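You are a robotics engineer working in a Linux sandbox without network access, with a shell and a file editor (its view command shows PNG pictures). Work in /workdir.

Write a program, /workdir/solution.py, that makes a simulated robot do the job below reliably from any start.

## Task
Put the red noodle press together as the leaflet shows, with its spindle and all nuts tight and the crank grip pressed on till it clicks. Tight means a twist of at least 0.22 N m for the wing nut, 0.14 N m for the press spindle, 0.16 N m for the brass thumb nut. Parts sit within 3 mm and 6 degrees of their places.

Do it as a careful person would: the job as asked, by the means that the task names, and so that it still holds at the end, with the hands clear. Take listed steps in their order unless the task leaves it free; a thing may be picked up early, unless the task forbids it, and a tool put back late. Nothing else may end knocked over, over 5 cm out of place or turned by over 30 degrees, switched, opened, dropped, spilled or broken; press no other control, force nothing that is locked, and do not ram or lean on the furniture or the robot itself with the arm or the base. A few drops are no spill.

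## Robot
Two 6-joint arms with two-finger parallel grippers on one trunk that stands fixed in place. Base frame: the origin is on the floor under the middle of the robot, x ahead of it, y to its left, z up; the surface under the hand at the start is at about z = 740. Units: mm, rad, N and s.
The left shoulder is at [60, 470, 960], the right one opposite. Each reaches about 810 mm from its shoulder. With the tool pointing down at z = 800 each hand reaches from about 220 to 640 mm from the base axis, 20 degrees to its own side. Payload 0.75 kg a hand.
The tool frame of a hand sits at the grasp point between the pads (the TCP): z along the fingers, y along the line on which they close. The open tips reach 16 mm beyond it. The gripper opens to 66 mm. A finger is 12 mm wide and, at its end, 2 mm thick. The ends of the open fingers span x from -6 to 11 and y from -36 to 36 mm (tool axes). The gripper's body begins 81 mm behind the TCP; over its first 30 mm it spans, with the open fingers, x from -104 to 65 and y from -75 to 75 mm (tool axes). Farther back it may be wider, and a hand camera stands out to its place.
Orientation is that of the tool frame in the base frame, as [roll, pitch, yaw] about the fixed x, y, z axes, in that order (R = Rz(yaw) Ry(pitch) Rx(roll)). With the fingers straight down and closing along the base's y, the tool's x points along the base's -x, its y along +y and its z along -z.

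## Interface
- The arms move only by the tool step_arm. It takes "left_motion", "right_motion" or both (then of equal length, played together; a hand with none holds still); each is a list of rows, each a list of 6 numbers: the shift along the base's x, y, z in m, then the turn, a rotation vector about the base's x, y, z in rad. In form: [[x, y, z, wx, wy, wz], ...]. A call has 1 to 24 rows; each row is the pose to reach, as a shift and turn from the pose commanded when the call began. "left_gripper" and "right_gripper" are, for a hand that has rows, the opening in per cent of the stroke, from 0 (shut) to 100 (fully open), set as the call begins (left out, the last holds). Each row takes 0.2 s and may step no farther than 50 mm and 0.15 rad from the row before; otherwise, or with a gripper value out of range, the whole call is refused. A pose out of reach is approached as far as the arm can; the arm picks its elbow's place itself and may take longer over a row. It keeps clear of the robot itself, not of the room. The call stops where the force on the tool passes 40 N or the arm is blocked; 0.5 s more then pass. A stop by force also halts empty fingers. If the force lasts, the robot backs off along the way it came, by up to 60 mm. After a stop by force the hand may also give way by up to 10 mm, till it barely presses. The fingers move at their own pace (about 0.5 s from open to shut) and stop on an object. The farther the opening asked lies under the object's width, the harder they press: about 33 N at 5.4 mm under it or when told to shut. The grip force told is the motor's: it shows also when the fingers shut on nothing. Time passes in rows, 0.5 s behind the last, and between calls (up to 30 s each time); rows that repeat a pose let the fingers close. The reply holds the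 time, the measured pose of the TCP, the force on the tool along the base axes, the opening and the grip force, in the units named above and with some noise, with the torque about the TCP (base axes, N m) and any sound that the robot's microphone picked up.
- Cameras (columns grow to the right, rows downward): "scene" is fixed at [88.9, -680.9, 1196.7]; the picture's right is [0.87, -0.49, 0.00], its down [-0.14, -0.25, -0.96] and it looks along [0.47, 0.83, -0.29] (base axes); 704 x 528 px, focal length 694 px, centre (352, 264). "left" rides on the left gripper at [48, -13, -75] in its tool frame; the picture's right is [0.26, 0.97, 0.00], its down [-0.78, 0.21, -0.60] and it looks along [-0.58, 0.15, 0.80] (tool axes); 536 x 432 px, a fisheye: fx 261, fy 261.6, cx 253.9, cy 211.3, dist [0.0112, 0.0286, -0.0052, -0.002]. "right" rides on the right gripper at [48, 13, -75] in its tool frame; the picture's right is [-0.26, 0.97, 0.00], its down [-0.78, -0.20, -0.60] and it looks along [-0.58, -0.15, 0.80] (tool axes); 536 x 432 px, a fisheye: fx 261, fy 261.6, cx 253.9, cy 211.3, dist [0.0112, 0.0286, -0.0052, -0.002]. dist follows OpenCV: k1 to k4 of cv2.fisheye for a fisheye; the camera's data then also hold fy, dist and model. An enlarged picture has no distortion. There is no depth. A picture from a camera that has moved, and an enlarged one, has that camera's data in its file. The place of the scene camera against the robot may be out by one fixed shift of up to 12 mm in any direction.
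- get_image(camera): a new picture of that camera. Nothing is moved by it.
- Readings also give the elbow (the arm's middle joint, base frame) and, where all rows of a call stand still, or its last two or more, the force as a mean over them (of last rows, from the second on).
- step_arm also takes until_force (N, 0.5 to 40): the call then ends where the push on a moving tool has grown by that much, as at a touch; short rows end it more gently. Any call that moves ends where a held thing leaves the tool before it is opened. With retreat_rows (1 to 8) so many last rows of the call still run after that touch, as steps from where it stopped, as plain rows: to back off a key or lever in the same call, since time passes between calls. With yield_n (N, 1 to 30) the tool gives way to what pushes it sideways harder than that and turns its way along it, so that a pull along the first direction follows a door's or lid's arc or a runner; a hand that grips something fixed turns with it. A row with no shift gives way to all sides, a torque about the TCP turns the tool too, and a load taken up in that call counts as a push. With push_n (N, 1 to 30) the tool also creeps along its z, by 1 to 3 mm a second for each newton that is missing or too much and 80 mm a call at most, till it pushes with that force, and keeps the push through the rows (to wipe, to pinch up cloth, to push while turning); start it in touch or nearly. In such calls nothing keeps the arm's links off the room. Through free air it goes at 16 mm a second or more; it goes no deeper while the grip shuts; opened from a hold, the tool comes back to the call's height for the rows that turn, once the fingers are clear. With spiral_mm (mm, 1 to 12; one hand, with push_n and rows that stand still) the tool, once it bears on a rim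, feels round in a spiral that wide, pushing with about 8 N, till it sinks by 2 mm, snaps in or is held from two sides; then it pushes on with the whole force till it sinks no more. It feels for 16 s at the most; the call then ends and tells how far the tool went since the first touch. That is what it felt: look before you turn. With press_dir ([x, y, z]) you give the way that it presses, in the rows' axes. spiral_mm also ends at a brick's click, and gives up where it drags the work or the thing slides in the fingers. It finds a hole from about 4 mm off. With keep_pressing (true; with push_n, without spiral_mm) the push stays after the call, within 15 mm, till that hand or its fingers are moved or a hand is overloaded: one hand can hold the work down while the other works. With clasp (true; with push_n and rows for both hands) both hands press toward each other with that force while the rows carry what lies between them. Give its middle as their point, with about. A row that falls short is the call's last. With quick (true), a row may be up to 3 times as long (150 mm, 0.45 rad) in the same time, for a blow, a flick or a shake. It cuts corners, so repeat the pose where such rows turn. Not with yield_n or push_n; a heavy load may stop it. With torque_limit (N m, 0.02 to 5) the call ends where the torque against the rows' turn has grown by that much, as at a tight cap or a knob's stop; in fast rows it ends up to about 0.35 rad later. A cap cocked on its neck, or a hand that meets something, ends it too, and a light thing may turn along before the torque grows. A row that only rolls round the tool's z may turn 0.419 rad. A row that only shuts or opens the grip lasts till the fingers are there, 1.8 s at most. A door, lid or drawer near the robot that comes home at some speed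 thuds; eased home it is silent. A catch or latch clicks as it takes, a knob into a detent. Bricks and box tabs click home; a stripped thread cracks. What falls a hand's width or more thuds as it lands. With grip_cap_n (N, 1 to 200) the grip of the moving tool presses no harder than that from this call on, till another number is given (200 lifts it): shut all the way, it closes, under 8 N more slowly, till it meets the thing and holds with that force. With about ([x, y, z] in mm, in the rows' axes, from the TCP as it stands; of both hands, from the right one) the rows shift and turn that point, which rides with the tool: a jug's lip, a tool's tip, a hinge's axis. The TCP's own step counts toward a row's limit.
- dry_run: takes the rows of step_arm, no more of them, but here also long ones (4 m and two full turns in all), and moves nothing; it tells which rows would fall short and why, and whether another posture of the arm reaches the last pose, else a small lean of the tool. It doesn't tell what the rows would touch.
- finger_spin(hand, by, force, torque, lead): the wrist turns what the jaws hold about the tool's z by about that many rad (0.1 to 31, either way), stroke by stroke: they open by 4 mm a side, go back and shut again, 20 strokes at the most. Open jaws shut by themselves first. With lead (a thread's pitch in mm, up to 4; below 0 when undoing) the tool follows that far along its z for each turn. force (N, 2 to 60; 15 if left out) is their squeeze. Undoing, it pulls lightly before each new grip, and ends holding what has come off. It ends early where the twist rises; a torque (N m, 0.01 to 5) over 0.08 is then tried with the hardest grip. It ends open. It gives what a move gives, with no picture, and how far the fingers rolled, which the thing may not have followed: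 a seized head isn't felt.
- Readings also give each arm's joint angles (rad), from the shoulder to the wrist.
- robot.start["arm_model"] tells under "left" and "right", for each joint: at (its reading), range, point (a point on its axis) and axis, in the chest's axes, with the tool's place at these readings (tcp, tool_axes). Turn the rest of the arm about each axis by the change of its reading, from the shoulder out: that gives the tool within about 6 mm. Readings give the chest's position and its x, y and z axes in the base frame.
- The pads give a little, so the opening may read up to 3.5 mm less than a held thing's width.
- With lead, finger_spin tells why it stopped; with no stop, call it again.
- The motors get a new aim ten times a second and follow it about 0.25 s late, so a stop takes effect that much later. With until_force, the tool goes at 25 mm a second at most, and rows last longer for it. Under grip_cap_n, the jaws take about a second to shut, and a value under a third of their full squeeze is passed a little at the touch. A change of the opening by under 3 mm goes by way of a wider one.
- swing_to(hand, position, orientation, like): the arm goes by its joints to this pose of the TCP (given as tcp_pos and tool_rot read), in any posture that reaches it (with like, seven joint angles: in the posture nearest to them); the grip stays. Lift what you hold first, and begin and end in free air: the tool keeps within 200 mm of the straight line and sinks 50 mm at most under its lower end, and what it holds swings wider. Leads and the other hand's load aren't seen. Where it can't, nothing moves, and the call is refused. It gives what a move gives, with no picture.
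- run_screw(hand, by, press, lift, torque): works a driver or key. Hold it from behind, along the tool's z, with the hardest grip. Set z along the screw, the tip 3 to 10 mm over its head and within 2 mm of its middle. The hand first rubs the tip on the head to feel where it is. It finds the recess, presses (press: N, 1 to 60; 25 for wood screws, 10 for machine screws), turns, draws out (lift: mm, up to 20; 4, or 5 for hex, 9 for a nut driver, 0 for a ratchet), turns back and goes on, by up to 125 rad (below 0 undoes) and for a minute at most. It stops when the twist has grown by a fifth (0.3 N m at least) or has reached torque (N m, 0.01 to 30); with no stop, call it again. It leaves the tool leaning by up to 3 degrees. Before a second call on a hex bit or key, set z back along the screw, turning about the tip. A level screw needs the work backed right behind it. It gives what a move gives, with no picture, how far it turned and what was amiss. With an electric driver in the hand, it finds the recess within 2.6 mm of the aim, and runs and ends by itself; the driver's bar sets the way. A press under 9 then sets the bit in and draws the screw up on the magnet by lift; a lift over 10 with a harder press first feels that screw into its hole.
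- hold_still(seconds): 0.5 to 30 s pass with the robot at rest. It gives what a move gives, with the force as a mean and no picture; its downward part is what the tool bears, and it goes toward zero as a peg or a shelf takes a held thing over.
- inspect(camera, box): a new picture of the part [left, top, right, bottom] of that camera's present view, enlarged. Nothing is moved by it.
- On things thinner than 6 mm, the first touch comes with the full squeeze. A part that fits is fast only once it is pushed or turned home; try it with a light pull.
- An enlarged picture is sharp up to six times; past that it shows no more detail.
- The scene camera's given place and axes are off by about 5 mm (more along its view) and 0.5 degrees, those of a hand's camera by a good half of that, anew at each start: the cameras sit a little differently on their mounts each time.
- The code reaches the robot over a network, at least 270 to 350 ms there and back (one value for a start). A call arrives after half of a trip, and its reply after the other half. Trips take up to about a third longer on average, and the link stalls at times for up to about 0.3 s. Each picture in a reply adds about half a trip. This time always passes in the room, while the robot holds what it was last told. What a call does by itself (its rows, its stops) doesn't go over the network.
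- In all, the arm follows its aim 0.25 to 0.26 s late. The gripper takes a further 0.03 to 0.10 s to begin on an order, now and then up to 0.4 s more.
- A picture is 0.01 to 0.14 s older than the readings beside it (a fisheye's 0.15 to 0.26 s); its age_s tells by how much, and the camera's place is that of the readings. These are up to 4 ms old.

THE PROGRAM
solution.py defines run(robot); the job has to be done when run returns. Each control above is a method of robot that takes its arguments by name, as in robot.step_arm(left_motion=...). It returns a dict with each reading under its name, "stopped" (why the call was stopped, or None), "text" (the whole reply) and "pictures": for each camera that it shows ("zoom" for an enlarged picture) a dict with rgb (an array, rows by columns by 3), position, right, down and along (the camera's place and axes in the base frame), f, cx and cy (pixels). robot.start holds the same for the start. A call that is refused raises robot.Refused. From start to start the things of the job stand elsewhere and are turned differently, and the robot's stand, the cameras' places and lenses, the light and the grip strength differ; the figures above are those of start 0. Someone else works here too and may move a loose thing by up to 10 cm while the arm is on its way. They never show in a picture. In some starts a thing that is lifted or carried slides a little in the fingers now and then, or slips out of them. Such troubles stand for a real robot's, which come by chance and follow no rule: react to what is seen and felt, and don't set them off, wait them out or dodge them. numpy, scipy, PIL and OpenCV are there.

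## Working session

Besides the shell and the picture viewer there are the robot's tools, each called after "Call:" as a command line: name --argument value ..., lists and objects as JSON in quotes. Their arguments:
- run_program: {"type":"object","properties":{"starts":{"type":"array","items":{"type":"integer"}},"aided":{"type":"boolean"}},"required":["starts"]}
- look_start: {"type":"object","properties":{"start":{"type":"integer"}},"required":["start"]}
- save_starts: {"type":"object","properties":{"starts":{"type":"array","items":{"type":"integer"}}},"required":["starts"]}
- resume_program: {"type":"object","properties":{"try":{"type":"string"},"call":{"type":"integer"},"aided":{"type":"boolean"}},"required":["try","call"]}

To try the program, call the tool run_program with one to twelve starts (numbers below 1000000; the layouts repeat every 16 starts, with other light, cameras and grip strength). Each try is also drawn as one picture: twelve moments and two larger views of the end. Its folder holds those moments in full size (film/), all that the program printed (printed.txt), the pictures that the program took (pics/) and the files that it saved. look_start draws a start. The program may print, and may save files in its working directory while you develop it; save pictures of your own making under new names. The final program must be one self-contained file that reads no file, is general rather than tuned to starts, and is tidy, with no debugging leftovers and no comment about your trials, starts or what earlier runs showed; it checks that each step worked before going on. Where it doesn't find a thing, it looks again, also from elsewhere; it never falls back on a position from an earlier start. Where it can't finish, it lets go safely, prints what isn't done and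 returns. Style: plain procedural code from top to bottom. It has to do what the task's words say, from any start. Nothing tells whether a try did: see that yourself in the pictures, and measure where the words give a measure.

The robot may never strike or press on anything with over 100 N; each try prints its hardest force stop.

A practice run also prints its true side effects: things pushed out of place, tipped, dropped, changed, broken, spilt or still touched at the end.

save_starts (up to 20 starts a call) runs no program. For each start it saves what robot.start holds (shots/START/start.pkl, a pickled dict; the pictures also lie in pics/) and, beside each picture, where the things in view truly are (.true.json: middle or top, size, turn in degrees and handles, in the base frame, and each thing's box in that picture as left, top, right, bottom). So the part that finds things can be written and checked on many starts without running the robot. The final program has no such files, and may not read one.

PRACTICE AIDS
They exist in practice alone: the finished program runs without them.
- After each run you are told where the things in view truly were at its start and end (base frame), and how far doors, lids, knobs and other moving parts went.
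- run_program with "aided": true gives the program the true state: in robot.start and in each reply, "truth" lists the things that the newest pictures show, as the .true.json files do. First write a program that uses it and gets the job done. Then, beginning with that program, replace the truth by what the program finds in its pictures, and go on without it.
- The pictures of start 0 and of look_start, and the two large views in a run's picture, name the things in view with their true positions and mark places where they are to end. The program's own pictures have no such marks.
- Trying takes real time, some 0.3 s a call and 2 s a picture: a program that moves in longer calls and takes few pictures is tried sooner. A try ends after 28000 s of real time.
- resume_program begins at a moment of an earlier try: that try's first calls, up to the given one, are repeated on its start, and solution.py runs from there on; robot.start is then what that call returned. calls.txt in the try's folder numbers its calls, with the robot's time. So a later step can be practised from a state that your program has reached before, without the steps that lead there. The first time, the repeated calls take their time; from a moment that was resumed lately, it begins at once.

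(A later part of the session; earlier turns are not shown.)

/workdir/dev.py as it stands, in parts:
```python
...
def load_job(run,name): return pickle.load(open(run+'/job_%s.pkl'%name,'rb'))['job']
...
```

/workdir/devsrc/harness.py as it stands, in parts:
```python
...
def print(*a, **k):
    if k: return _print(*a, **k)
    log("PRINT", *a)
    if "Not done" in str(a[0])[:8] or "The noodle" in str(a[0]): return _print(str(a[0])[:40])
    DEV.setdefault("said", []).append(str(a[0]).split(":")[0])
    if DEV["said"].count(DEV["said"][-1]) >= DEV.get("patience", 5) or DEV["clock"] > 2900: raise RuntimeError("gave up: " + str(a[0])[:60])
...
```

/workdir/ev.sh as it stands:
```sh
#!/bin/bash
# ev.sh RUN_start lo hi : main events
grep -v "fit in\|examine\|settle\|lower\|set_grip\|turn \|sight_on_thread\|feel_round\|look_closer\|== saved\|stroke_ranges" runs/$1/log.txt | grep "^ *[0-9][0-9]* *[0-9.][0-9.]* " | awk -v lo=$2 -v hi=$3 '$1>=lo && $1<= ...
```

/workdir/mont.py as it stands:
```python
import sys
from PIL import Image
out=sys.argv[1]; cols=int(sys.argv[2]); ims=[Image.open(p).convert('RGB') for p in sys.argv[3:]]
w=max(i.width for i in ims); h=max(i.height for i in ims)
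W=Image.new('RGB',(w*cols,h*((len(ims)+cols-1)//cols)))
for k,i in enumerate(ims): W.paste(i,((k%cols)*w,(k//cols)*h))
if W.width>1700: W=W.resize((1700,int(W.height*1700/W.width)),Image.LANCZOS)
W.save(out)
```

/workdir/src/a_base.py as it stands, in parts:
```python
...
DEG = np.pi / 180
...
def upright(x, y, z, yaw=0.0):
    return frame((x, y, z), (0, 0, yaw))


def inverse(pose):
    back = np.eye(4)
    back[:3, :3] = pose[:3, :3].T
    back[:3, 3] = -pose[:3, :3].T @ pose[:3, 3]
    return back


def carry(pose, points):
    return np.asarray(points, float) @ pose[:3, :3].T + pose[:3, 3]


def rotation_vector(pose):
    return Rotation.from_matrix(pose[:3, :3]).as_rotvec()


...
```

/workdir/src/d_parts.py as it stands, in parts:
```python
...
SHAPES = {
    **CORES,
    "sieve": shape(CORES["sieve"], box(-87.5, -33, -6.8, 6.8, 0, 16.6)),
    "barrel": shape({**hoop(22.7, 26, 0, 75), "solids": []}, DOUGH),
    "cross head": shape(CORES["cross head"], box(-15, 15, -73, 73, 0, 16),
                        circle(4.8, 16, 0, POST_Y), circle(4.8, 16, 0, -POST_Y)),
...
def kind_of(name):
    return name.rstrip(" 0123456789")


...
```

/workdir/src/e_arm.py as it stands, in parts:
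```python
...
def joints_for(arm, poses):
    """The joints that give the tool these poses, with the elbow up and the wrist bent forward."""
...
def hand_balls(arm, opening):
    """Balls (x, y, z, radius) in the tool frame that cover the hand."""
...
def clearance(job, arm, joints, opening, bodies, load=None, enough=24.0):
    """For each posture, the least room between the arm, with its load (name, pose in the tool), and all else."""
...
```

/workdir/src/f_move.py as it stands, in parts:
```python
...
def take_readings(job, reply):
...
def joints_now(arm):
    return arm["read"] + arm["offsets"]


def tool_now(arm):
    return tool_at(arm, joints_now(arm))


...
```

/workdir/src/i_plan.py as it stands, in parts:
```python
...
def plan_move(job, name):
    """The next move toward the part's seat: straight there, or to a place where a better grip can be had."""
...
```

```bash
cd /workdir; cat src/i_plan.py
```

```text
# ---------------------------------------------------------------- choosing grips
# A grip is an azimuth in the part's frame and a tilt of the fingers from straight down.

AZIMUTHS = np.arange(36) * 10 * DEG
TILTS = np.array([0, 10, 20, 28, 35, 42, 48, 55, 63]) * DEG
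# Where the fingertips' lowest corner goes, the width held, the opening before, and the handiest tilt.
GRIPS = {
    "sieve": ((-68, 0, 3), 13.6, 32, 0.3),
    "die": ((0, 0, 18.3), 41.6, 62, 0.55),
    "ring": ((0, 0, 1.2), 54, 66, 0.5),
    "barrel": ((0, 0, 45), 52, 66, 0.7),
    "piston": ((0, 0, 23), 42, 56, 0.6),
    "cross head": ((0, 0, 3), 30, 46, 0.5),
    "wing nut": ((0, 0, 2.5), 16, 30, 0.6),
    "spindle": ((0, 0, 85), 28, 44, 0.8),
    "wheel": ((0, 0, 11.5), 26, 40, 0.65),
    "thumb nut": ((0, 0, 7), 27, 41, 0.7),
    "crank grip": ((0, 0, 13), 16, 30, 0.7),
}
# Opening from these parts, the fingers must also clear the wider thing just below them.
WIDER_BELOW = {"die": 54, "piston": 52}
# The grips that a part's shape allows, and the turns of it that its seat allows, in steps of the azimuths.
GRIP_SIDES = {"sieve": [0, 18], "cross head": [9, 27], "wing nut": [34, 35, 0, 1, 2, 16, 17, 18, 19, 20]}
SEAT_TURNS = {"sieve": [0], "cross head": [0, 18], "wheel": [0, 9, 18, 27]}
# Tilts and pinches that serve only to move a part out of an awkward place, or to stand it up.
ANY_TILTS = np.r_[TILTS[1:], np.array([70, 80, 90, 100, 110, 118, 124, 132, 140]) * DEG]
ANY_TILTS = np.r_[-ANY_TILTS[::-1], 0, ANY_TILTS]
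PINCHES = {
    "sieve": [((x, 0, 3), 13.6, 32, [0, 18]) for x in (-80, -50)],
    "cross head": [((0, y, 3), 30, 46, [9, 27]) for y in (-35, 35)],
    "die": [((0, 0, 9), 54, 66, list(range(36)))],
    "wing nut": [((0, 0, 11), 38, 54, [8, 9, 10, 26, 27, 28])],
    "wheel": [((-41.5 * np.cos(a), -41.5 * np.sin(a), 2), 7, 22, [(side + 9) % 36, (side + 27) % 36])
              for side, a in enumerate(AZIMUTHS) if side % 9 in (3, 6)],
}


def main_pinch(kind):
    return GRIPS[kind][:3] + (GRIP_SIDES.get(kind, list(range(36))),)


def release_opening(kind, width):
    return min(max(width, WIDER_BELOW.get(kind, 0)) + 9, STROKE)


def grip_pose(spot, azimuth, tilt):
    """The tool's pose in the part's frame, with the pads over the spot."""
    turn, side = heading(azimuth, tilt), np.where(tilt < 0, -1, 1)
    beyond = 5 * np.sin(tilt) - 5.6 * side * np.cos(tilt)
    ahead = np.stack(np.broadcast_arrays(beyond * np.cos(azimuth), beyond * np.sin(azimuth), 0), -1)
    return shifted(turn, spot + ahead - turn[..., :3, :3] @ TIP - 5.6 * side[..., None] * turn[..., :3, 0])


def drawn_back(poses, share=1.0):
    """The tool, drawn back from a grip so that its camera has the part in full view."""
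    return shifted(poses, share * (15 * UP - 45 * poses[..., :3, 2]))


def way_costs(job, arm, ways, opening, bodies, costs=0.0):
    """Add what it costs to go through each list of poses: infinity where the arm can't or would touch something."""
    joints = joints_for(arm, np.stack(ways))
    able = in_range(joints).all(0) & (abs(np.diff(joints, axis=0)).max((0, -1), initial=0) < 1.2) & np.isfinite(costs)
    room = np.where(able, 24.0, 0)
    for stop in joints:
        able = room > 2
        if able.any():
            room[able] = np.minimum(room[able], clearance(job, arm, stop[able], opening, bodies))
    return np.maximum(costs, np.where(room > 2, strain(joints).max(0) + 6 / np.maximum(room - 1, 1), np.inf))


def lift_for(name):
    return 58 if name == "spindle" else max(30, SEATS[name][2] + 10)


def slant_costs(kind, poses, grips):
    """The fingers close along a level line, but on a round part that lies the line may slant."""
    slant = abs(grips[..., 2, 1])
    return np.where(slant < np.where((poses[..., 2, 2] < 0.5) & (kind not in PERIODS), 0.6, 0.22), 4 * slant ** 2, np.inf)


def table_costs(job, arm, name, pose, pinch, tilts=TILTS):
    """The cost of each grip (azimuth, tilt) for taking the part up from this pose, or putting it down there."""
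    (spot, width, opening, sides), others = pinch, bodies_of(job, [name])
    grips = pose @ grip_pose(spot, AZIMUTHS[sides, None], tilts)
    costs = np.full((36, len(tilts)), np.inf)
    rim = rim_of(kind_of(name), pose)
    lifted = distance_to(others, rim + np.multiply.outer((0, 7, 14, 22), UP)[:, None], 4.0).min(1)
    if rim[:, 2].min() < TABLE + 2 and lifted.min() < min(lifted[0], 2) - 1.5:
        return costs
    costs[sides] = np.where(grips[..., 2, 2] < -0.4, slant_costs(kind_of(name), pose, grips), np.inf)
    costs[sides] = way_costs(job, arm, [drawn_back(grips, share) for share in (0, 0.3, 0.6, 1)], opening,
                             others + [(SHAPES[kind_of(name)], pose)], costs[sides])
    costs[sides] = way_costs(job, arm, [shifted(grips, lift_for(name) * UP)], width, others, costs[sides])
    return costs


def seat_of(job, name):
    """The part's pose on the finished press, before any turn about its own axis."""
    mate, spot, _ = SEATS[name]
    pose = job["things"][mate]
    return upright(*carry(pose, spot), yaw_of(pose))


def stroke_room(costs, most):
    """For each azimuth, by how many steps the hand can turn clockwise from there."""
    able = np.isfinite(costs)
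    return np.cumprod([np.roll(able, steps, 0) for steps in range(most + 1)], 0).sum(0) - 1


def seat_costs(job, arm, name):
    """The cost of each grip, told in the seat's frame, for bringing the part to its seat and leaving it there."""
    kind, bodies, width = kind_of(name), bodies_of(job, [name]), GRIPS[kind_of(name)][1]
    grips = seat_of(job, name) @ grip_pose(GRIPS[kind][0], AZIMUTHS[:, None], TILTS)
    above = shifted(grips, (26 if name == "sieve" else SEATS[name][2] + 12) * UP)
    sight = (above[..., None, :3, :] @ np.array([(x, 0, z, 1) for x in (0, 30) for z in (-30, -45, -60, -75)])[..., None])
    costs = np.where(distance_to(bodies, sight[..., 0], 20.0).min(-1) > 14, 0, np.inf)
    costs = way_costs(job, arm, [grips, drawn_back(grips, 0.5), drawn_back(grips)], release_opening(kind, width), bodies, costs)
    if kind in THREADS:
        costs = costs + 0.25 * (10 - stroke_room(costs, 10))
    back = above[..., :3, 0] * (1, 1, 0)
    back /= length(back)[..., None]
    swept = rim_of(kind, seat_of(job, name)) + (above - grips)[0, 0, :3, 3] + np.multiply.outer((20, 45), back[:, :1])
    blocked = (distance_to(bodies, swept, 9.0).min((0, 2)) < 4) | (name == "sieve")
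    costs = np.min([way_costs(job, arm, [shifted(above, far * way) for far in (0, 20, 45, 80)], width, bodies, start)
                    for way, start in ((-job["things"]["stand"][:3, 0], costs),
                                       (back, np.where(blocked[:, None], np.inf, costs)))], 0)
    return costs + 1.5 * (TILTS - GRIPS[kind][3]) ** 2


def best_match(taking, leaving, turns):
    """The cheapest (cost, azimuth's index, tilt's index, turn) that both takes a part up and leaves it, so turned."""
    totals = np.stack([taking + np.roll(leaving, -turn, 0) for turn in turns], -1)
    side, tilt, turn = np.unravel_index(totals.argmin(), totals.shape)
    return totals.min(), side, tilt, AZIMUTHS[turns[turn]]


def free_places(job, name, fallen=False):
    """Poses among the parts on the table in which this one can be put down for a moment, the roomiest first."""
    kind, stand, others = kind_of(name), job["things"]["stand"], bodies_of(job, [name])
    if name == "spindle" and not fallen:
        return [shifted(job["things"]["block"], 4 * UP)]
    spots = table_grid(-240, -80, -190, 200, 20.0) - TABLE * UP
    spots = carry(stand, spots[(abs(spots[:, 1]) > 100) | (name == "sieve" or "sieve" in job["fitted"])])
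    room = np.min([distance_to(others, spots + z * UP) for z in (5, 60)], 0)
    liking, places = np.minimum(room, 80) - 0.05 * length(spots - spots.mean(0)), []
    yaws = np.array([-40, 40, 0, -80, 80]) * DEG if kind in GRIP_SIDES else np.zeros(1)
    turns = lying(kind, AZIMUTHS[::4]) if fallen else turning(2, yaws - np.pi / 2 * (kind == "cross head"))
    for _ in range(14):
        spot = spots[liking.argmax()]
        liking[length(spots - spot) < 45] = -np.inf
        for pose in shifted(turns, spot):
            rim = rim_of(kind, pose)
            if distance_to(others, rim).min() > 12 and carry(inverse(stand), rim)[:, 0].min() > -280:
                places.append(pose)
    return places


def spare_place(job, arm):
    """The handiest free pose on the table for the held part, gripped as it is."""
    name, held = arm["load"]
    kind = kind_of(name)
    for fallen in (False, True)[:1 + (kind in FALLEN)]:
        places = np.reshape(free_places(job, name, fallen), (-1, 1, 4, 4))
        poses = (places @ turning(2, AZIMUTHS[table_turns(kind)])).reshape(-1, 4, 4)
        grips = poses @ inverse(held)
        costs = way_costs(job, arm, [grips, drawn_back(grips), shifted(grips, lift_for(name) * UP)], arm["pinch"][2],
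                          bodies_of(job), slant_costs(kind, poses, grips))
        if np.isfinite(costs).any():
            return poses[costs.argmin()]
    raise Setback("there is no place to put the %s down" % kind)


def cheapest(moves):
    return min(moves + [{"cost": np.inf}], key=lambda move: move["cost"])


def table_turns(kind):
    """The turns, in steps of the azimuths, by which a part may be put down otherwise than planned."""
    return [0] if kind == "sieve" else [0, 18] if kind in GRIP_SIDES else list(range(36))


def best_move(job, name, start, end, pinch, tilts, turns, leaving=None):
    """The cheapest way to move the part between two poses with one grip."""
    moves = []
    for hand, arm in job["arms"].items():
        taking = table_costs(job, arm, name, start, pinch, tilts)
        if np.isfinite(taking).any():
            cost, side, tilt, turn = best_match(
                taking, leaving[hand] if leaving else table_costs(job, arm, name, end, pinch, tilts) + 0.5 * abs(tilts), turns)
            moves.append({"cost": cost, "name": name, "arm": arm, "pinch": pinch, "pose": end @ turning(2, turn),
                          "grip": grip_pose(pinch[0], AZIMUTHS[side], tilts[tilt]), "final": bool(leaving)})
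    return cheapest(moves)


def aside_move(job, name):
    """The cheapest move that puts a part down in a free place: upright, or else lying so that it can be stood up."""
    kind, pose = kind_of(name), job["things"][name]
    stops = free_places(job, name)[:12]

    def move_between(start, ends):
        return cheapest([best_move(job, name, start, end, pinch, TILTS if standing(pose) else ANY_TILTS, table_turns(kind))
                         for end in ends for pinch in [main_pinch(kind)] + PINCHES.get(kind, [])])

    best = move_between(pose, stops)
    if best["cost"] > 6 and not standing(pose):
        for stop in free_places(job, name, True)[:45]:
            move = move_between(pose, [stop])
            if move["cost"] + 3 < best["cost"]:
                best = cheapest([best, {**move, "cost": move["cost"] + move_between(stop, stops[:2])["cost"]}])
            if best["cost"] < 6:
                break
    return best


def plan_move(job, name):
    """The next move toward the part's seat: straight there, or to a place where a better grip can be had."""
    kind, pose, seat = kind_of(name), job["things"][name], seat_of(job, name)
    if not standing(pose):
        return aside_move(job, name)
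    leaving = {hand: seat_costs(job, arm, name) for hand, arm in job["arms"].items()}
    stops, onward = free_places(job, name), {}

    def to_seat(start):
        return best_move(job, name, start, seat, main_pinch(kind), TILTS, SEAT_TURNS.get(kind, range(36)), leaving)

    best = to_seat(pose)
    for pinch, tilts in [(main_pinch(kind), TILTS)] + [(pinch, ANY_TILTS) for pinch in [main_pinch(kind)] + PINCHES.get(kind, [])]:
        least = min(table_costs(job, arm, name, pose, pinch, tilts).min() for arm in job["arms"].values())
        least += np.min(list(leaving.values())) + 3
        for index, stop in enumerate(stops):
            if best["cost"] <= least:
                break
            if index not in onward:
                onward[index] = to_seat(stop)["cost"] + 1.5
            if onward[index] < best["cost"]:
                move = best_move(job, name, pose, stop, pinch, tilts, table_turns(kind))
                best = cheapest([best, {**move, "cost": move["cost"] + onward[index]}])
        if best["cost"] < 9:
            break
    return best
```

```bash
cd /workdir; python3 mont.py /tmp/a.png 3 runs/030_start129/fits/0853_302.jpg runs/030_start129/fits/0853_304.jpg runs/030_start129/fits/0870_306.jpg runs/030_start129/fits/0872_310.jpg runs/030_start129/fits/0875_314.jpg runs/030_start132/fits/0112_053.jpg; grep -E "^ *(8[4-7][0-9]) " runs/030_start129/log.txt | cut -c1-170 | head -40; python3 - <<'EOF'
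import pickle
R=pickle.load(open('/workdir/runs/030_start129/trace.pkl','rb'))['readings']
print([(c,r.get('heard')) for c,n,k,r in R if r.get('heard')])
EOF
```

```text
 840 1769.9     fit in sight_press 0.56 [0.8, -1.9, -0.3] [-0.0, -0.2, -0.1] sd [0.1, 0.1, 0.2]
 840 1769.9     fit in sight_seated 0.74 [0.1, -0.2, -0.1] [-0.1, -0.1, 0.0] sd [0.4, 0.3, 0.2]
 840 1769.9     fit in sight_seated 0.73 [-0.3, -0.1, 0.6] [-0.1, 0.0, 0.0] sd [0.4, 0.3, 0.2]
 840 1769.9   sight_seated thumb nut True [-0.5, -0.2, 0.7] lean 0.1 yaw -55.3 
 840 1769.9 == saved thumbnut at call 840
 840 1769.9 TAKE crank grip cost 1.5 right z[-0.6, 0.3, -0.7] at [354.8, -82.4, 740.0] [0.0, 0.0, -59.8] to [484.2, -58.8, 1028.9] [-0.0, -0.0, -168.3] True
 842 1778.4     fit in sight_part 0.72 [-0.4, 1.8, 1.0] [0.0, -0.1, 0.0] sd [0.3, 0.2, 0.2]
 848 1786.4   settle miss 1.10/0.9 F[2.1, 1.5, -3.9]
 849 1787.6   set_grip 0 -> 15.2
 853 1797.8     fit in sight_load 0.81 [-0.3, -0.5, 1.6] [-0.4, 0.6, 0.0] sd [0.3, 0.2, 0.2]
 853 1797.8     fit in sight_press 0.56 [1.2, -1.3, -0.4] [0.1, -0.1, 0.0] sd [0.2, 0.2, 0.2]
 853 1797.8     fit in aim_load 0.57 [0.0, -0.2, 0.1] [0.0, 0.0, 0.2] sd [0.2, 0.2, 0.1]
 859 1806.2   settle miss 0.84/0.6 F[-6.7, -6.1, -2.5]
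 860 1808.1   lower 20.5>8.5 behind 2.2 side [1.2, -0.4] F[0.8, 1.6, 3.3]
 861 1809.9   lower 8.5>-4.0 behind 1.9 side [1.3, -0.5] F[0.8, 2.0, 3.1]
 870 1821.3     fit in sight_press 0.54 [0.8, -1.1, -0.3] [0.1, -0.1, -0.0] sd [0.2, 0.2, 0.2]
 870 1821.3     fit in sight_seated 0.18 [0.6, -1.2, -1.3] [0.9, 0.5, -0.0] sd [0.7, 0.5, 0.6]
 870 1821.3     fit in sight_seated 0.17 [-1.7, 1.2, -3.4] [-0.9, -1.4, -0.0] sd [0.8, 0.6, 0.6]
 870 1821.3     fit in sight_seated 0.32 [5.8, -0.2, 4.3] [-2.0, 4.9, -0.0] sd [0.9, 0.6, 0.7]
 870 1821.3   sight_seated crank grip False [4.4, -2.7, -9.4] lean 0.3 yaw -30.5 
 870 1821.3 PRINT crank grip: the crank grip isn't seen in its seat
 872 1824.2     fit in sight_press 0.54 [0.7, -1.1, -0.1] [0.0, -0.1, -0.1] sd [0.3, 0.2, 0.2]
 872 1824.2     fit in sight_seated 0.18 [-0.1, 0.1, 0.4] [-0.4, -0.3, 0.0] sd [0.7, 0.5, 0.5]
 872 1824.2     fit in sight_seated 0.19 [0.3, -0.0, 3.0] [0.2, 0.5, 0.0] sd [0.6, 0.5, 0.3]
 872 1824.2     fit in sight_seated 0.43 [4.4, -1.5, 6.1] [-2.1, 1.8, 0.0] sd [1.0, 0.5, 0.4]
 872 1824.2   sight_seated crank grip False [4.4, -2.7, -9.4] lean 0.3 yaw -30.5 
 875 1833.5     fit in sight_press 0.56 [-0.3, 0.9, 0.2] [-0.1, -0.1, 0.1] sd [0.1, 0.3, 0.1]
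 875 1833.5     fit in sight_seated 0.30 [-0.8, -0.4, 3.4] [0.3, -0.3, 0.0] sd [0.4, 0.9, 0.2]
 875 1833.5     fit in sight_seated 0.27 [1.4, 0.3, 3.1] [-0.1, 0.9, -0.0] sd [0.3, 0.8, 0.2]
 875 1833.5     fit in sight_seated 0.30 [-2.3, -1.8, 5.1] [2.0, -1.1, -0.0] sd [0.5, 1.3, 0.3]
 875 1833.5   sight_seated crank grip False [4.4, -2.7, -9.4] lean 0.3 yaw -30.5 
[]
```

View /tmp/a.png

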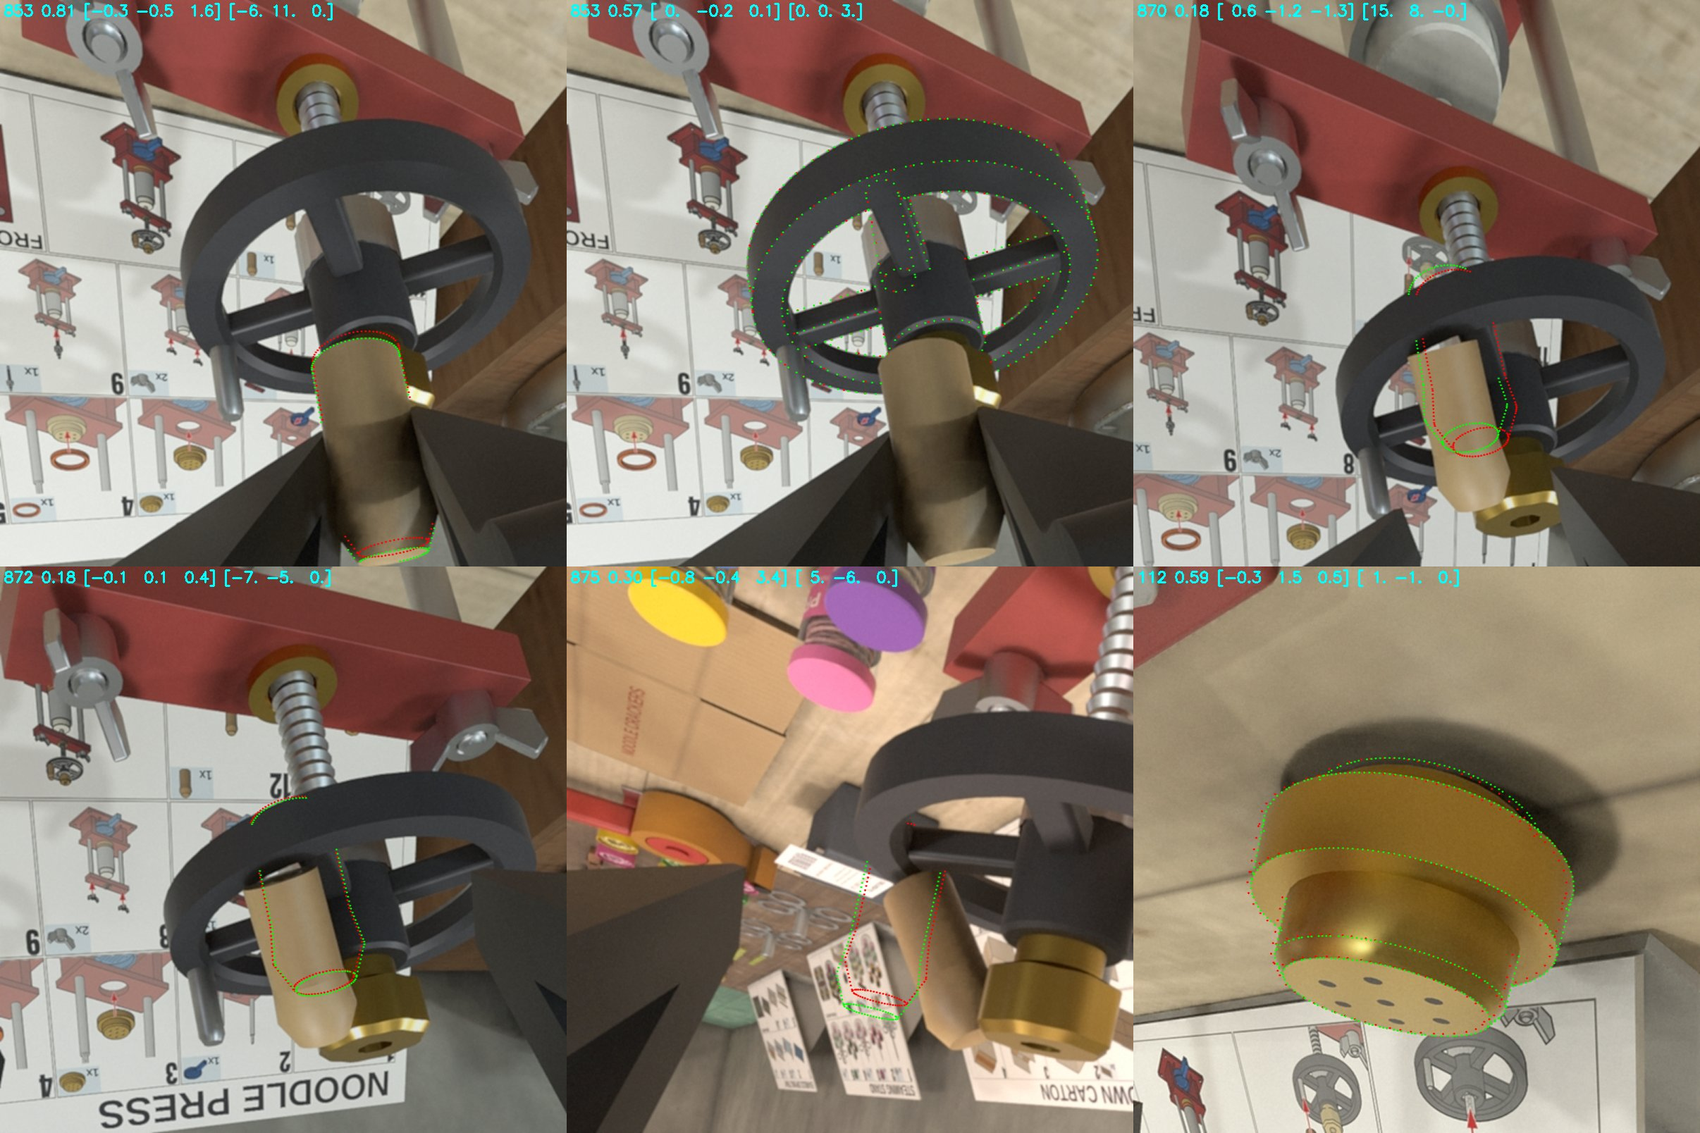

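```bash
cd /workdir; grep -E "wheel" runs/030_start129/log.txt | cut -c1-190 | head -20; grep -n "best_marked\|MARKS\|best_yaw\|PIN\b" src/*.py | cut -c1-170; sed -n '/^def best_marked/,/^$/p;/^def best_yaw/,/^$/p' src/*.py; cat src/d_parts.py | sed -n 40,104p
```

```text
  34   93.2 {'stand': [514.1, -31.7, -0.7], 'sieve': [339.3, -34.3, 85.6], 'wheel': [577.9, -217.3, 147.6], 'cross head': [341.3, 197.3, 90.0], 'ring': [254.0, 120.7, -0.0], 'die': [430.0, 6
 555 1148.2 TAKE wheel cost 4.1 right z[0.2, 0.1, -1.0] at [577.9, -217.3, 740.0] [0.0, 0.0, 147.6] to [334.7, 20.6, 740.0] [0.0, 0.0, 180.0] False
 674 1418.2 TAKE wheel cost 2.6 right z[0.7, -0.1, -0.7] at [334.0, 22.2, 740.0] [0.0, 0.0, 179.9] to [514.8, -32.2, 1018.9] [-0.0, -0.0, -141.0] True
 697 1465.0   sight_seated wheel True [-0.5, 0.3, 0.4] lean 0.1 yaw -87.3 
 697 1465.0 == saved wheel at call 697
src/d_parts.py:25:PIN = lathe([(3.2, 10), (3.2, 30)], 40.5, 0)
src/d_parts.py:37:    "wheel": shape(CORES["wheel"], PIN,
src/h_survey.py:73:def best_yaw(views, body, pose, period, others=()):
src/h_survey.py:100:def best_marked(views, mark, poses):
src/h_survey.py:143:                trial = best_yaw([view] if view else views[:2], SHAPES[kind], trial, period, screens)
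src/h_survey.py:148:        return quality, best_marked(views, PIN, best @ turning(2, AZIMUTHS[::9])) if kind == "wheel" else best
src/h_survey.py:155:    return quality, best_marked(views, DOUGH, [result[1] for result in results]) if kind == "barrel" else pose
src/k_screw.py:86:    likeliest = best_yaw([view], SHAPES[kind], pose, PERIODS[kind], screens)
src/k_screw.py:108:    return best_marked(views, SHANK, pose @ turning(2, np.arange(0, 90, 3) * DEG))
def best_yaw(views, body, pose, period, others=()):
    """The pose turned about its own axis so that the body agrees best with the views."""
    poses = pose @ turning(2, np.arange(0, period, min(5 / radius_of(body), period / 6)))
    scores = np.zeros(len(poses))
    for view in views:
        shrink = int(np.clip(2.0 * view["f"] / length(pose[:3, 3] - view["pose"][:3, 3]), 2, 10))
        for index, trial in enumerate(poses):
            points, tangents = visible_edges(view, [(body, trial)], list(others) + view.get("fingers", []), 150)
            if len(points) > 10:
                scores[index] += edge_scores(view, *image_normals(view, points, tangents), shrink)
    return poses[scores.argmax()]

def best_marked(views, mark, poses):
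    """That one of the poses in which the views best show a small mark of the thing."""
    shares = [sum(fit(view, [(mark, trial)], trial[:3, 3], np.diag([0.7] * 3 + [0] * 3)[:3], view["fingers"], (4, 3))[1]
                  for view in views) for trial in poses]
    return poses[np.argmax(shares)]

                     for k in range(4)]),
    "thumb nut": shape(lathe([(9, 0), (9, 7), (13.4, 7), (13.4, 18), (11.5, 20)], rims=[0]),
                       *[circle(r, z, lobes=-0.03) for r, z in ((13.6, 7), (13.6, 18), (11.7, 20), (4.1, 20))]),
    "stand": shape(box(-54.7, 54.7, -89.5, 89.5, 0, 8), box(-36, 36, -72, 72, 62.3, 72), circle(21, 72),
                   box(35.7, 39.8, -40.2, 40.2, 8, 14.8),
                   *[lathe([(4.3, 8), (4.3, 10.4)], 43 * a, 78 * b, [1]) for a, b in SQUARE],
                   *[piece for side in (1, -1) for piece in (
                       box(-29.6, 29.6, side * 50.3, side * 65.3, 8, 62.3),
                       box(-39.8, 35.5, side * 36.5, side * 40.2, 8, 14.8),
                       lathe([(6.3, 72), (6.3, 200.2), (3.7, 200.2), (3.7, 229), (2.9, 230)],
                             0, side * POST_Y, [0, 1, 4]))]),
}
RIMS = {kind: skin(body) for kind, body in SHAPES.items()}
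# The turn after which a thing looks the same again; round things aren't listed.
PERIODS = {"sieve": 2 * np.pi, "cross head": np.pi, "wing nut": np.pi, "spindle": np.pi / 2,
           "wheel": 2 * np.pi, "thumb nut": np.pi / 4, "block": np.pi / 2, "stand": np.pi}
# How a fallen part lies: the point of its axis over its spot, that point's height, and the axis' rise.
FALLEN = {"barrel": (37.5, 26, 0), "piston": (17, 21, 0), "wing nut": (10, 8, 0), "spindle": (67, 12, 6 * DEG),
          "thumb nut": (12, 13.2, 0), "crank grip": (18, 8.6, 2 * DEG), "die": (13, 32, 23 * DEG)}
# These may also land upside down. The die, let go as above, drops on to its foot by itself.
INVERTIBLE = ("die", "barrel", "thumb nut")
# Brightness, redness and blueness against the table, the plainest things first.
TINTS = {"sieve": (-0.38, -0.4, 0.51), "wheel": (-0.8, -0.06, 0.15), "cross head": (-0.54, 0.47, 0.11),
         "ring": (-0.25, 0.4, -0.36), "die": (0.11, 0.06, -0.36), "piston": (0.32, -0.09, 0.12),
         "barrel": (-0.13, -0.04, 0.07), "thumb nut": (-0.19, 0.1, -0.41), "block": (-0.16, 0.08, -0.11),
         "crank grip": (-0.27, 0.07, -0.13), "wing nut": (-0.19, -0.05, 0.1)}
SEARCH_ORDER = tuple(TINTS) + ("spindle",)
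# The leaflet's order. Each part has its mate, its seat in the mate's frame, and how far it goes in.
SEATS = {
    "sieve": ("stand", (0, 0, 8), 0),
    "die": ("stand", (0, 0, 66), 6),
    "ring": ("die", (0, 0, 16), 12),
    "barrel": ("die", (0, 0, 22.8), 5.2),
    "piston": ("barrel", (0, 0, 55), 20),
    "cross head": ("stand", (0, 0, 200.2), 30),
    "wing nut 1": ("stand", (0, POST_Y, 216.2), 14),
    "wing nut 2": ("stand", (0, -POST_Y, 216.2), 14),
    "spindle": ("cross head", (0, 0, -20), 40),
    "wheel": ("spindle", (0, 0, 98.7), 35.5),
    "thumb nut": ("spindle", (0, 0, 120.5), 14),
    "crank grip": ("wheel", (40.5, 0, 10), 20),
}
PARTS = tuple(SEATS)
# The pitch of each thread, and how far above its seat the part meets it.
THREADS = {"wing nut": (1.25, 8.0), "spindle": (4.0, 12.0), "thumb nut": (1.25, 8.0)}
CATCH = 2.5  # how far above its seat the crank grip meets its catch


def kind_of(name):
    return name.rstrip(" 0123456789")


def to_do(job):
    return [name for name in PARTS if name not in job["fitted"]]


def bodies_of(job, without=()):
    """(shape, pose) of all things that stand on the table or sit on the press."""
    return [(SHAPES[kind_of(name)], pose) for name, pose in job["things"].items() if name not in without]


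def press_bodies(job, without=None):
    return [(SHAPES[kind_of(name)], job["things"][name]) for name in ["stand"] + job["fitted"] if name != without]
```

```bash
cd /workdir; cat src/h_survey.py
```

```text
# ---------------------------------------------------------------- finding things on the table

def table_grid(x0, x1, y0, y1, step):
    return np.stack(np.meshgrid(np.arange(x0, x1, step), np.arange(y0, y1, step), TABLE), -1).reshape(-1, 3)


def in_sight(view, points, screens):
    pixels = project(view, points)
    seen = np.all((pixels > 10) & (pixels < np.array(view["tone"].shape[1::-1]) - 10), axis=1)
    seen[seen] = ~hidden(view["pose"][:3, 3], points[seen], view.get("fingers", []) + screens)
    return seen


def middle_of(body):
    return UP * body["bounds"].mean(0)


def radius_of(body):
    return length(np.concatenate(body["edges"])[:, :2]).max()


def table_scores(view, body, spots, turn, screens):
    """How well the body, so turned and moved to each of the spots, agrees with the view; NaN where unseen."""
    scores = np.full(len(spots), np.nan)
    cells = np.unique(spots[:, :2] // 120 @ (1, 100), return_inverse=True)[1]
    seen = in_sight(view, spots + carry(turn, middle_of(body)), screens)
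    for cell in np.unique(cells[seen]):
        chosen = seen & (cells == cell)
        centre = spots[chosen].mean(0)
        points, tangents = visible_edges(view, [(body, shifted(turn, centre))], count=45)
        if len(points) > 10:
            pixels = project(view, points + (spots[chosen] - centre)[:, None])
            shrink = int(np.clip(3.0 * view["f"] / length(centre - view["pose"][:3, 3]), 2, 8))
            scores[chosen] = edge_scores(view, pixels, image_normals(view, points, tangents)[1], shrink)
    return scores


def find_stand(job):
    """Find the stand roughly from the scene camera."""
    view = prepare(job["robot"].start["pictures"]["scene"])
    spots = table_grid(300, 760, -400, 450, 5.0)
    trials = []
    for yaw in np.arange(-30, 31, 6) * DEG:
        scores = np.nan_to_num(table_scores(view, SHAPES["stand"], spots, turning(2, yaw), []))
        trials.append((scores.max(), upright(*spots[scores.argmax()], yaw)))
    results = []
    for _, pose in sorted(trials, key=lambda trial: -trial[0])[:4]:
        motion, share, _ = locate(view, [(SHAPES["stand"], pose)], pose[:3, 3], np.diag([6, 6, 6, 0.01, 0.01, 0.05]))
        results.append((share, motion @ pose))
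    share, pose = max(results, key=lambda result: result[0])
    job["things"]["stand"] = upright(*pose[:2, 3], TABLE, yaw_of(pose))
    return share


def lying(kind, yaws):
    """The poses of a fallen part over the origin, with its top toward the yaws."""
    middle, height, rise = FALLEN[kind]
    return turning(2, yaws) @ frame(height * UP, (0, np.pi / 2 - rise, 0)) @ frame(-middle * UP, np.pi / 2 * UP)


def likely_poses(views, body, turns, spots, screens, count):
    """The spots, each with one of the turns, where the views agree best with the body."""
    scores = np.array([[table_scores(view, body, spots, turn, screens) for view in views] for turn in turns])
    scores = np.nansum(scores, 1) / (np.isfinite(scores).sum(1) + 0.7)
    best, found = scores.max(0), []
    while len(found) < count and best.max() > 0.17:
        index = best.argmax()
        found.append(shifted(turns[scores[:, index].argmax()], spots[index]))
        best[length(spots - spots[index]) < 20] = 0
    return found


def best_yaw(views, body, pose, period, others=()):
    """The pose turned about its own axis so that the body agrees best with the views."""
    poses = pose @ turning(2, np.arange(0, period, min(5 / radius_of(body), period / 6)))
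    scores = np.zeros(len(poses))
    for view in views:
        shrink = int(np.clip(2.0 * view["f"] / length(pose[:3, 3] - view["pose"][:3, 3]), 2, 10))
        for index, trial in enumerate(poses):
            points, tangents = visible_edges(view, [(body, trial)], list(others) + view.get("fingers", []), 150)
            if len(points) > 10:
                scores[index] += edge_scores(view, *image_normals(view, points, tangents), shrink)
    return poses[scores.argmax()]


def tint(view, body, pose, screens):
    """The thing's brightness and colour against the table round it, as logarithms."""
    reach = radius_of(body) + 2 * middle_of(body)[2] + 10
    spots = table_grid(-reach, reach, -reach, reach, reach / 25) + pose[:3, 3] * (1, 1, 0)
    spots = spots[in_sight(view, spots, screens)]
    covered = hidden(view["pose"][:3, 3], spots, [(body, pose)])
    if not 3 < covered.sum() < len(spots):
        return np.zeros(3)
    column, row = project(view, spots).round().astype(int).T
    red, green, blue = np.log(view["tone"][row, column]).T
    colours = np.c_[green, red - green, blue - green]
    return np.median(colours[covered], 0) - np.median(colours[~covered], 0)


def best_marked(views, mark, poses):
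    """That one of the poses in which the views best show a small mark of the thing."""
    shares = [sum(fit(view, [(mark, trial)], trial[:3, 3], np.diag([0.7] * 3 + [0] * 3)[:3], view["fingers"], (4, 3))[1]
                  for view in views) for trial in poses]
    return poses[np.argmax(shares)]


def best_views(views, kind, pose, screens):
    marks = carry(pose, np.concatenate(CORES[kind]["edges"])[::12, :3])
    seen = np.array([in_sight(view, marks, screens).mean() for view in views])
    detail = np.array([view["f"] / length((pose - view["pose"])[:3, 3]) for view in views])
    worth = (seen > 0.55) * (detail > 0.68) * seen ** 3 * detail
    return [views[index] for index in np.argsort(worth)[::-1][:3] if worth[index] > 0.3 * max(worth)]


def judge(views, kind, pose, pivot, freedom, screens):
    """Fit the thing in each view; returns how well its edges and colour fit, and its mean pose."""
    shares, tints, changes = [], [], []
    for view in views:
        widest = int(7 * view["f"] / length(pivot - view["pose"][:3, 3]))
        reaches = (widest, 9, 5, 3) if widest > 12 else (9, 5, 3)
        motion, share, _ = fit(view, [(SHAPES[kind], pose)], pivot, freedom, screens + view["fingers"], reaches)
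        shares.append(share)
        tints.append(tint(view, SHAPES[kind], motion @ pose, screens))
        changes.append(np.r_[(carry(motion, pivot) - pivot) * (1, 1, 0), rotation_vector(motion)])
    stain = length((np.mean(tints, 0) - TINTS[kind]) * (0.3, 1, 1)) if kind in TINTS else 0
    return ((np.mean(shares) + max(shares)) / 2 - max(stain - 0.13, 0),
            about(pivot, *np.split(np.average(changes, 0, np.array(shares) ** 4 + 1e-9), 2)) @ pose)


def examine(views, kind, pose, screens):
    """Fit the whole thing in the nearest views; returns how well it fits there, and its pose."""
    views, freedom = best_views(views, kind, pose, screens), np.diag([2.5, 2.5, 1.5, 0, 0, 0.08])[[0, 1, 2, 5]]
    if not views:
        return 0.0, pose
    results = []
    if abs(pose[2, 2]) > 0.9:
        for view in [None] + views[:2]:
            trial = pose
            if view:
                trial = locate(view, [(CORES[kind], pose)], pose[:3, 3], freedom[:2], screens + view["fingers"])[0] @ pose
            if kind in PERIODS:
                period = PERIODS[kind] / (4 if kind == "wheel" else 1)
                trial = best_yaw([view] if view else views[:2], SHAPES[kind], trial, period, screens)
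            results.append(judge(views, kind, trial, trial[:3, 3], freedom, screens))
            quality, best = max(results, key=lambda result: result[0])
            if not 0.17 < quality < 0.5:
                break
        return quality, best_marked(views, PIN, best @ turning(2, AZIMUTHS[::9])) if kind == "wheel" else best
    pivot = carry(pose, FALLEN[kind][0] * UP)
    freedom = np.r_[freedom, [np.r_[0, 0, 0, pose[:3, 2] * 0.25 * (kind in PERIODS)]]]
    for end in (0, np.pi):
        _, trial = judge(views, kind, about(pivot, turn=end * UP) @ pose, pivot, freedom, screens)
        results.append(judge(views, kind, trial, pivot, freedom, screens))
    quality, pose = max(results, key=lambda result: result[0])
    return quality, best_marked(views, DOUGH, [result[1] for result in results]) if kind == "barrel" else pose


def candidates(job, kind, views, spots, fallen, count):
    """(quality, pose) for the likeliest places of such a thing among the free spots."""
    screens = press_bodies(job)
    spots = spots[distance_to(bodies_of(job), spots + 4 * UP) > 7]
    turns = turning(2, np.arange(0, 90, 18 if kind == "block" else 90) * DEG)
    poses = likely_poses(views, CORES[kind], turns, spots, screens, count) if kind != "spindle" else []
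    if kind == "spindle" and "block" in job["things"]:
        poses = [shifted(job["things"]["block"], 4 * UP)]
    if fallen and kind in INVERTIBLE:
        turns = frame(2 * middle_of(SHAPES[kind]), (np.pi, 0, 0))[None]
        poses += likely_poses(views, CORES[kind], turns, spots, screens, min(count, 3))
    if fallen and kind in FALLEN and kind != "die":
        turns = lying(kind, np.arange(0, np.pi * (1 if kind in ("barrel", "piston") else 2), min(9 / FALLEN[kind][0], 0.35)))
        poses += likely_poses(views, SHAPES[kind], turns, spots, screens, min(count, 5))
    return [examine(views, kind, pose, screens) for pose in poses]


def look_round(job, arm, spot, distance=330, spread=0.5):
    """Views of a spot on the table from up to three sides."""
    views = [view_from(job, arm, spot * (1, 1, 0) + TABLE * UP, distance, elevation, swing, spread=spread)
             for elevation, swing in ((1.2, 0.0), (0.95, 0.6), (0.95, -0.6))]
    return [view for view in views if view]


def look_closer(job, kind, quality, pose, fallen):
    """Judge a doubtful candidate anew in enlarged views; returns its quality and pose."""
    spot = carry(pose, middle_of(SHAPES[kind]))
    for arm in sorted(job["arms"].values(), key=lambda arm: length(arm["shoulder"] - spot) - 100 * (arm is job["last arm"])):
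        views = look_round(job, arm, spot, 280, 0.38 if kind in ("sieve", "cross head", "spindle") else 0.3)
        if views:
            near = table_grid(spot[0] - 24, spot[0] + 25, spot[1] - 24, spot[1] + 25, 3.0)
            results = [examine(views, kind, pose, press_bodies(job))] + candidates(job, kind, views, near, fallen, 2)
            closer, pose = max(results, key=lambda result: result[0])
            return max(closer, (quality + closer) / 2), pose
    return quality, pose


def search(job, names, views, spots, fallen=False, closer=False):
    """Look for these things, all of one kind, among the free spots; those found are entered in the job."""
    kind, names, looks = kind_of(names[0]), list(names), len(names) + 2
    results = [(quality - 0.1 * sum(missed == kind and length((place - pose)[:3, 3]) < 12 for missed, place in job["misses"])
                + 0.15 * (kind == "spindle" and standing(pose)), pose)
               for quality, pose in candidates(job, kind, views, spots, fallen, 4 + 3 * len(names))]
    for quality, pose in sorted(results, key=lambda result: -result[0]):
        middle = carry(pose, middle_of(SHAPES[kind]))
        if not names or not looks or quality < 0.3 or distance_to(bodies_of(job), middle[None])[0] < 5:
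            continue
        if closer and (not standing(pose) or (kind != "spindle" and (fallen or quality < 0.54))):
            (quality, pose), looks = look_closer(job, kind, quality, pose, fallen), looks - 1
            job["misses"] += [(kind, pose)] * int(quality <= 0.45)
        if quality > 0.45:
            job["things"][names.pop(0)] = pose


def work_area(job):
    x, y = job["things"]["stand"][:2, 3]
    return table_grid(x - 310, x + 170, y - 345, y + 290, 4.0)


def missing(job, kind):
    names = [name for name in PARTS + ("block",) if kind_of(name) == kind]
    held = [arm["load"][0] for arm in job["arms"].values() if arm["load"]]
    return [name for name in names if name not in job["things"] and name not in held]


def search_missing(job, views, fallen=None):
    """Search the views for all that is missing; one kind may have fallen over."""
    for kind in sorted(SEARCH_ORDER, key=lambda kind: kind == fallen):
        if missing(job, kind) and (kind != "spindle" or kind == fallen):
            search(job, missing(job, kind), views, work_area(job), kind == fallen, True)
    if fallen != "spindle" and missing(job, "spindle") and "block" in job["things"]:
        job["things"]["spindle"] = shifted(job["things"]["block"], 4 * UP)


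def look_over(job, arm, elevation=1.2, swing=0.0):
    """Views of this arm's side of the table."""
    side = np.sign(arm["shoulder"][1])
    targets = carry(job["things"]["stand"], ((50, side * 165 - 20, 0), (-150, side * 200 - 20, 0), (-130, side * 50, 0)))
    views = [view_from(job, arm, target, 400, elevation, side * swing) for target in targets]
    return [view for view in views if view]


def look_behind(job, arm, elevation=0.95):
    side = np.sign(arm["shoulder"][1])
    view = view_from(job, arm, carry(job["things"]["stand"], (105, 0, 0)), 300, elevation, -side * 0.7, spread=0.42)
    return [view] if view else []


def survey(job):
    """Calibrate both arms against the stand and find the parts and what stands near them."""
    if find_stand(job) < 0.5:
        raise Setback("the stand isn't in the scene camera's view")
    views = []
    for arm in job["arms"].values():
        side = np.sign(arm["shoulder"][1])
        for distance, elevation, swing, roll in ((420, 0.8, 0, 0), (330, 0.55, 0.6, 0.3), (330, 0.7, -0.6, -0.3),
                                                 (340, 1.0, 0.2, -0.3), (380, 0.6, -0.2, 0.3)):
            if len(arm["sightings"]) < 3 or not arm["finger sightings"]:
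                view = view_from(job, arm, carry(job["things"]["stand"], (0, 0, 90)), distance, elevation,
                                 side * swing, side * roll, 0.45)
                if not arm["finger sightings"]:
                    sight_fingers(job, arm)
                views += [view] if view and sight_stand(job, arm, place_view(arm, view)) else []
        if not arm["sightings"]:
            raise Setback("the %s hand's camera doesn't show the stand" % arm["hand"])
        views += look_over(job, arm)
    views = [place_view(job["arms"][view["hand"]], view) for view in views]
    search_missing(job, views)
    spots = work_area(job)
    search(job, ["tub %d" % number for number in range(4)], views, spots[spots[:, 1] < spots[0, 1] + 80])
    search_again(job, PARTS)


def search_again(job, wanted, fallen=None):
    """Look from other sides till the wanted parts are found."""
    job["headroom"] = 180
    for elevation, swing in ((1.05, 0.6), (1.0, -0.5), (0.8, 0.2)):
        for arm in job["arms"].values():
            if any(name in missing(job, kind_of(name)) for name in wanted):
                search_missing(job, look_behind(job, arm, elevation - 0.1) + look_over(job, arm, elevation, swing), fallen)
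    job["headroom"] = 40


def find_again(job, name):
    """Search anew for a part that has moved or fallen, and for other loose things that have left their places."""
    known, views, job["headroom"] = dict(job["things"]), [], 180
    for arm in sorted(job["arms"].values(), key=lambda arm: arm is not job["last arm"]):
        if name in known and not views:
            views += look_round(job, arm, known[name][:3, 3])
        views += look_over(job, arm, 1.15, job["chance"].uniform(-0.3, 0.5))
    job["things"].pop(name, None)
    for other in to_do(job) + ["block"]:
        if other in job["things"] and other != "spindle" and best_views(views, kind_of(other), known[other], press_bodies(job)):
            if examine(views, kind_of(other), known[other], press_bodies(job))[0] < 0.3:
                del job["things"][other]
    if "block" not in job["things"] and "spindle" not in job["fitted"]:
        job["things"].pop("spindle", None)
    search_missing(job, views, kind_of(name) if name in job["touched"] else None)
    for other in sorted(set(known) - {name}):
        job["things"].setdefault(other, known[other])
    search_again(job, [name], kind_of(name))
```

```bash
cd /workdir; ./ev.sh 030_start136 354 600 150 | head -60; python3 - <<'EOF'
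exec(open('/workdir/dev.py').read())
run='runs/030_start132'
job=load_job(run,'sieve'); T=job['things']
R={c:r for c,n,k,r in pickle.load(open(run+'/trace.pkl','rb'))['readings']}
T['die']=upright(672,99.5,740,0); T['barrel']=upright(326,-21,740,0)
arm=job['arms']['left']; print('offsets',arm['offsets']*1000)
move=plan_move(job,'die'); goal=T['die']@move['grip']; print(move['cost'],goal[:3,3],joints_for(arm,goal))
for c in (114,115,116,117):
    take_readings(job,R[c]); q=joints_now(arm); t=tool_now(arm)
    balls=hand_balls(arm,62); cen=carry(t,balls[:,:3]); low=cen[:,2]-balls[:,3]-740
    print(c,t[:3,3],(t-goal)[:3,3],rotation_vector(t@inverse(goal))/DEG,'low',low.min().round(1),balls[low.argmin()],{n:round(float(clearance(job,arm,q,62,[(SHAPES[kind_of(n)],p)])),1) for n,p in T.items() if clearance(job,arm,q,62,[(SHAPES[kind_of(n)],p)])<clearance(job,arm,q,62,[])}, clearance(job,arm,q,62,[]))
EOF
```

```text
 354  769   sight_seated wing nut 1 True [-0,0,-0] lean 0.4 yaw -141.1 
 354  769 TAKE spindle cost 9.0 left z[0,0,-0] at [454,-16,744] to [454,-16,744] False
 368  804   follow wing nut 2 shift now [599,164,740] handy False
 375  823   follow wing nut 2 shift [-2,28,0] now [596,176,740] handy False
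 383  844   follow wing nut 2 shift [10,-14,0] now [607,165,740] handy False
 390  863   follow wing nut 2 shift [-2,28,0] now [601,175,740] handy True
 398  886   follow wing nut 2 shift [-2,28,0] now [598,185,740] handy True
 400  896 PRINT wing nut 2: the spindle sits askew in the fingers
 412  924 TAKE wing nut 2 cost 2.8 left z[-0,-0,-0] at [598,185,740] to [515,120,956] True
 426  956 STOPPED stopped in row 8 (left hand): the held thing left the tool; the commanded pose is now the measured one
 426  956 PRINT wing nut 2: the left hand was stopped: stopped in row 8 (left hand): the held thing left the tool; the commanded pose is now the measu
 489 1142   find_again wing nut 2 [613,214,747] [69,63,46]
 491 1151   sight_seated sieve True [1,-0,-0] lean 0.1 yaw -0.2 
 491 1151 TAKE spindle cost 4.7 left z[0,-0,-0] at [454,-16,744] to [454,-16,744] False
 507 1189   follow wing nut 2 shift now [714,165,748] [48,95,95] handy False
 515 1215   follow wing nut 2 shift [-2,28,0] now [782,269,748] [90,-15,-33] handy False
 529 1247 PRINT wing nut 2: no grip can bring the wing nut to its seat
 556 1318   find_again wing nut 2 [613,214,747] [67,64,42]
 556 1318 TAKE spindle cost 4.7 left z[0,-0,-0] at [455,-17,744] to [455,-17,744] False
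 575 1373 PRINT wing nut 2: the wing nut isn't seen where it was raked
 589 1407 PRINT wing nut 2: the wing nut isn't found
 589 1407 Traceback (most recent call last):
offsets [ 29.18  -2.2    0.97 -47.44  12.15  12.76]
3.2806855181160453 [666.46 106.1  772.87] [-0.43  1.13  1.06 -1.81  0.4   2.03]
114 [665.83 111.79 779.93] [-0.63  5.69  7.06] [-0.22 -0.13  0.49] low 14.8 [ 55.   -12.92 -80.    12.  ] {'stand': 6.4, 'die': 9.6} 14.83500409361875
115 [669.22 109.96 777.03] [2.76 3.85 4.16] [-0.23 -0.49  0.34] low 11.5 [ 55.   -12.92 -80.    12.  ] {'stand': 7.1, 'die': 8.0} 11.464301621595268
116 [670.54 110.24 776.42] [4.08 4.13 3.55] [-0.26 -0.26  0.36] low 11.1 [ 55.   -12.92 -80.    12.  ] {'stand': 7.5, 'die': 6.9} 11.114737393118844
117 [670.1  110.48 775.3 ] [3.65 4.38 2.43] [-0.45  0.39  0.55] low 10.6 [ 55.   -12.92 -80.    12.  ] {'stand': 7.8, 'die': 7.2} 10.588799205334453
```

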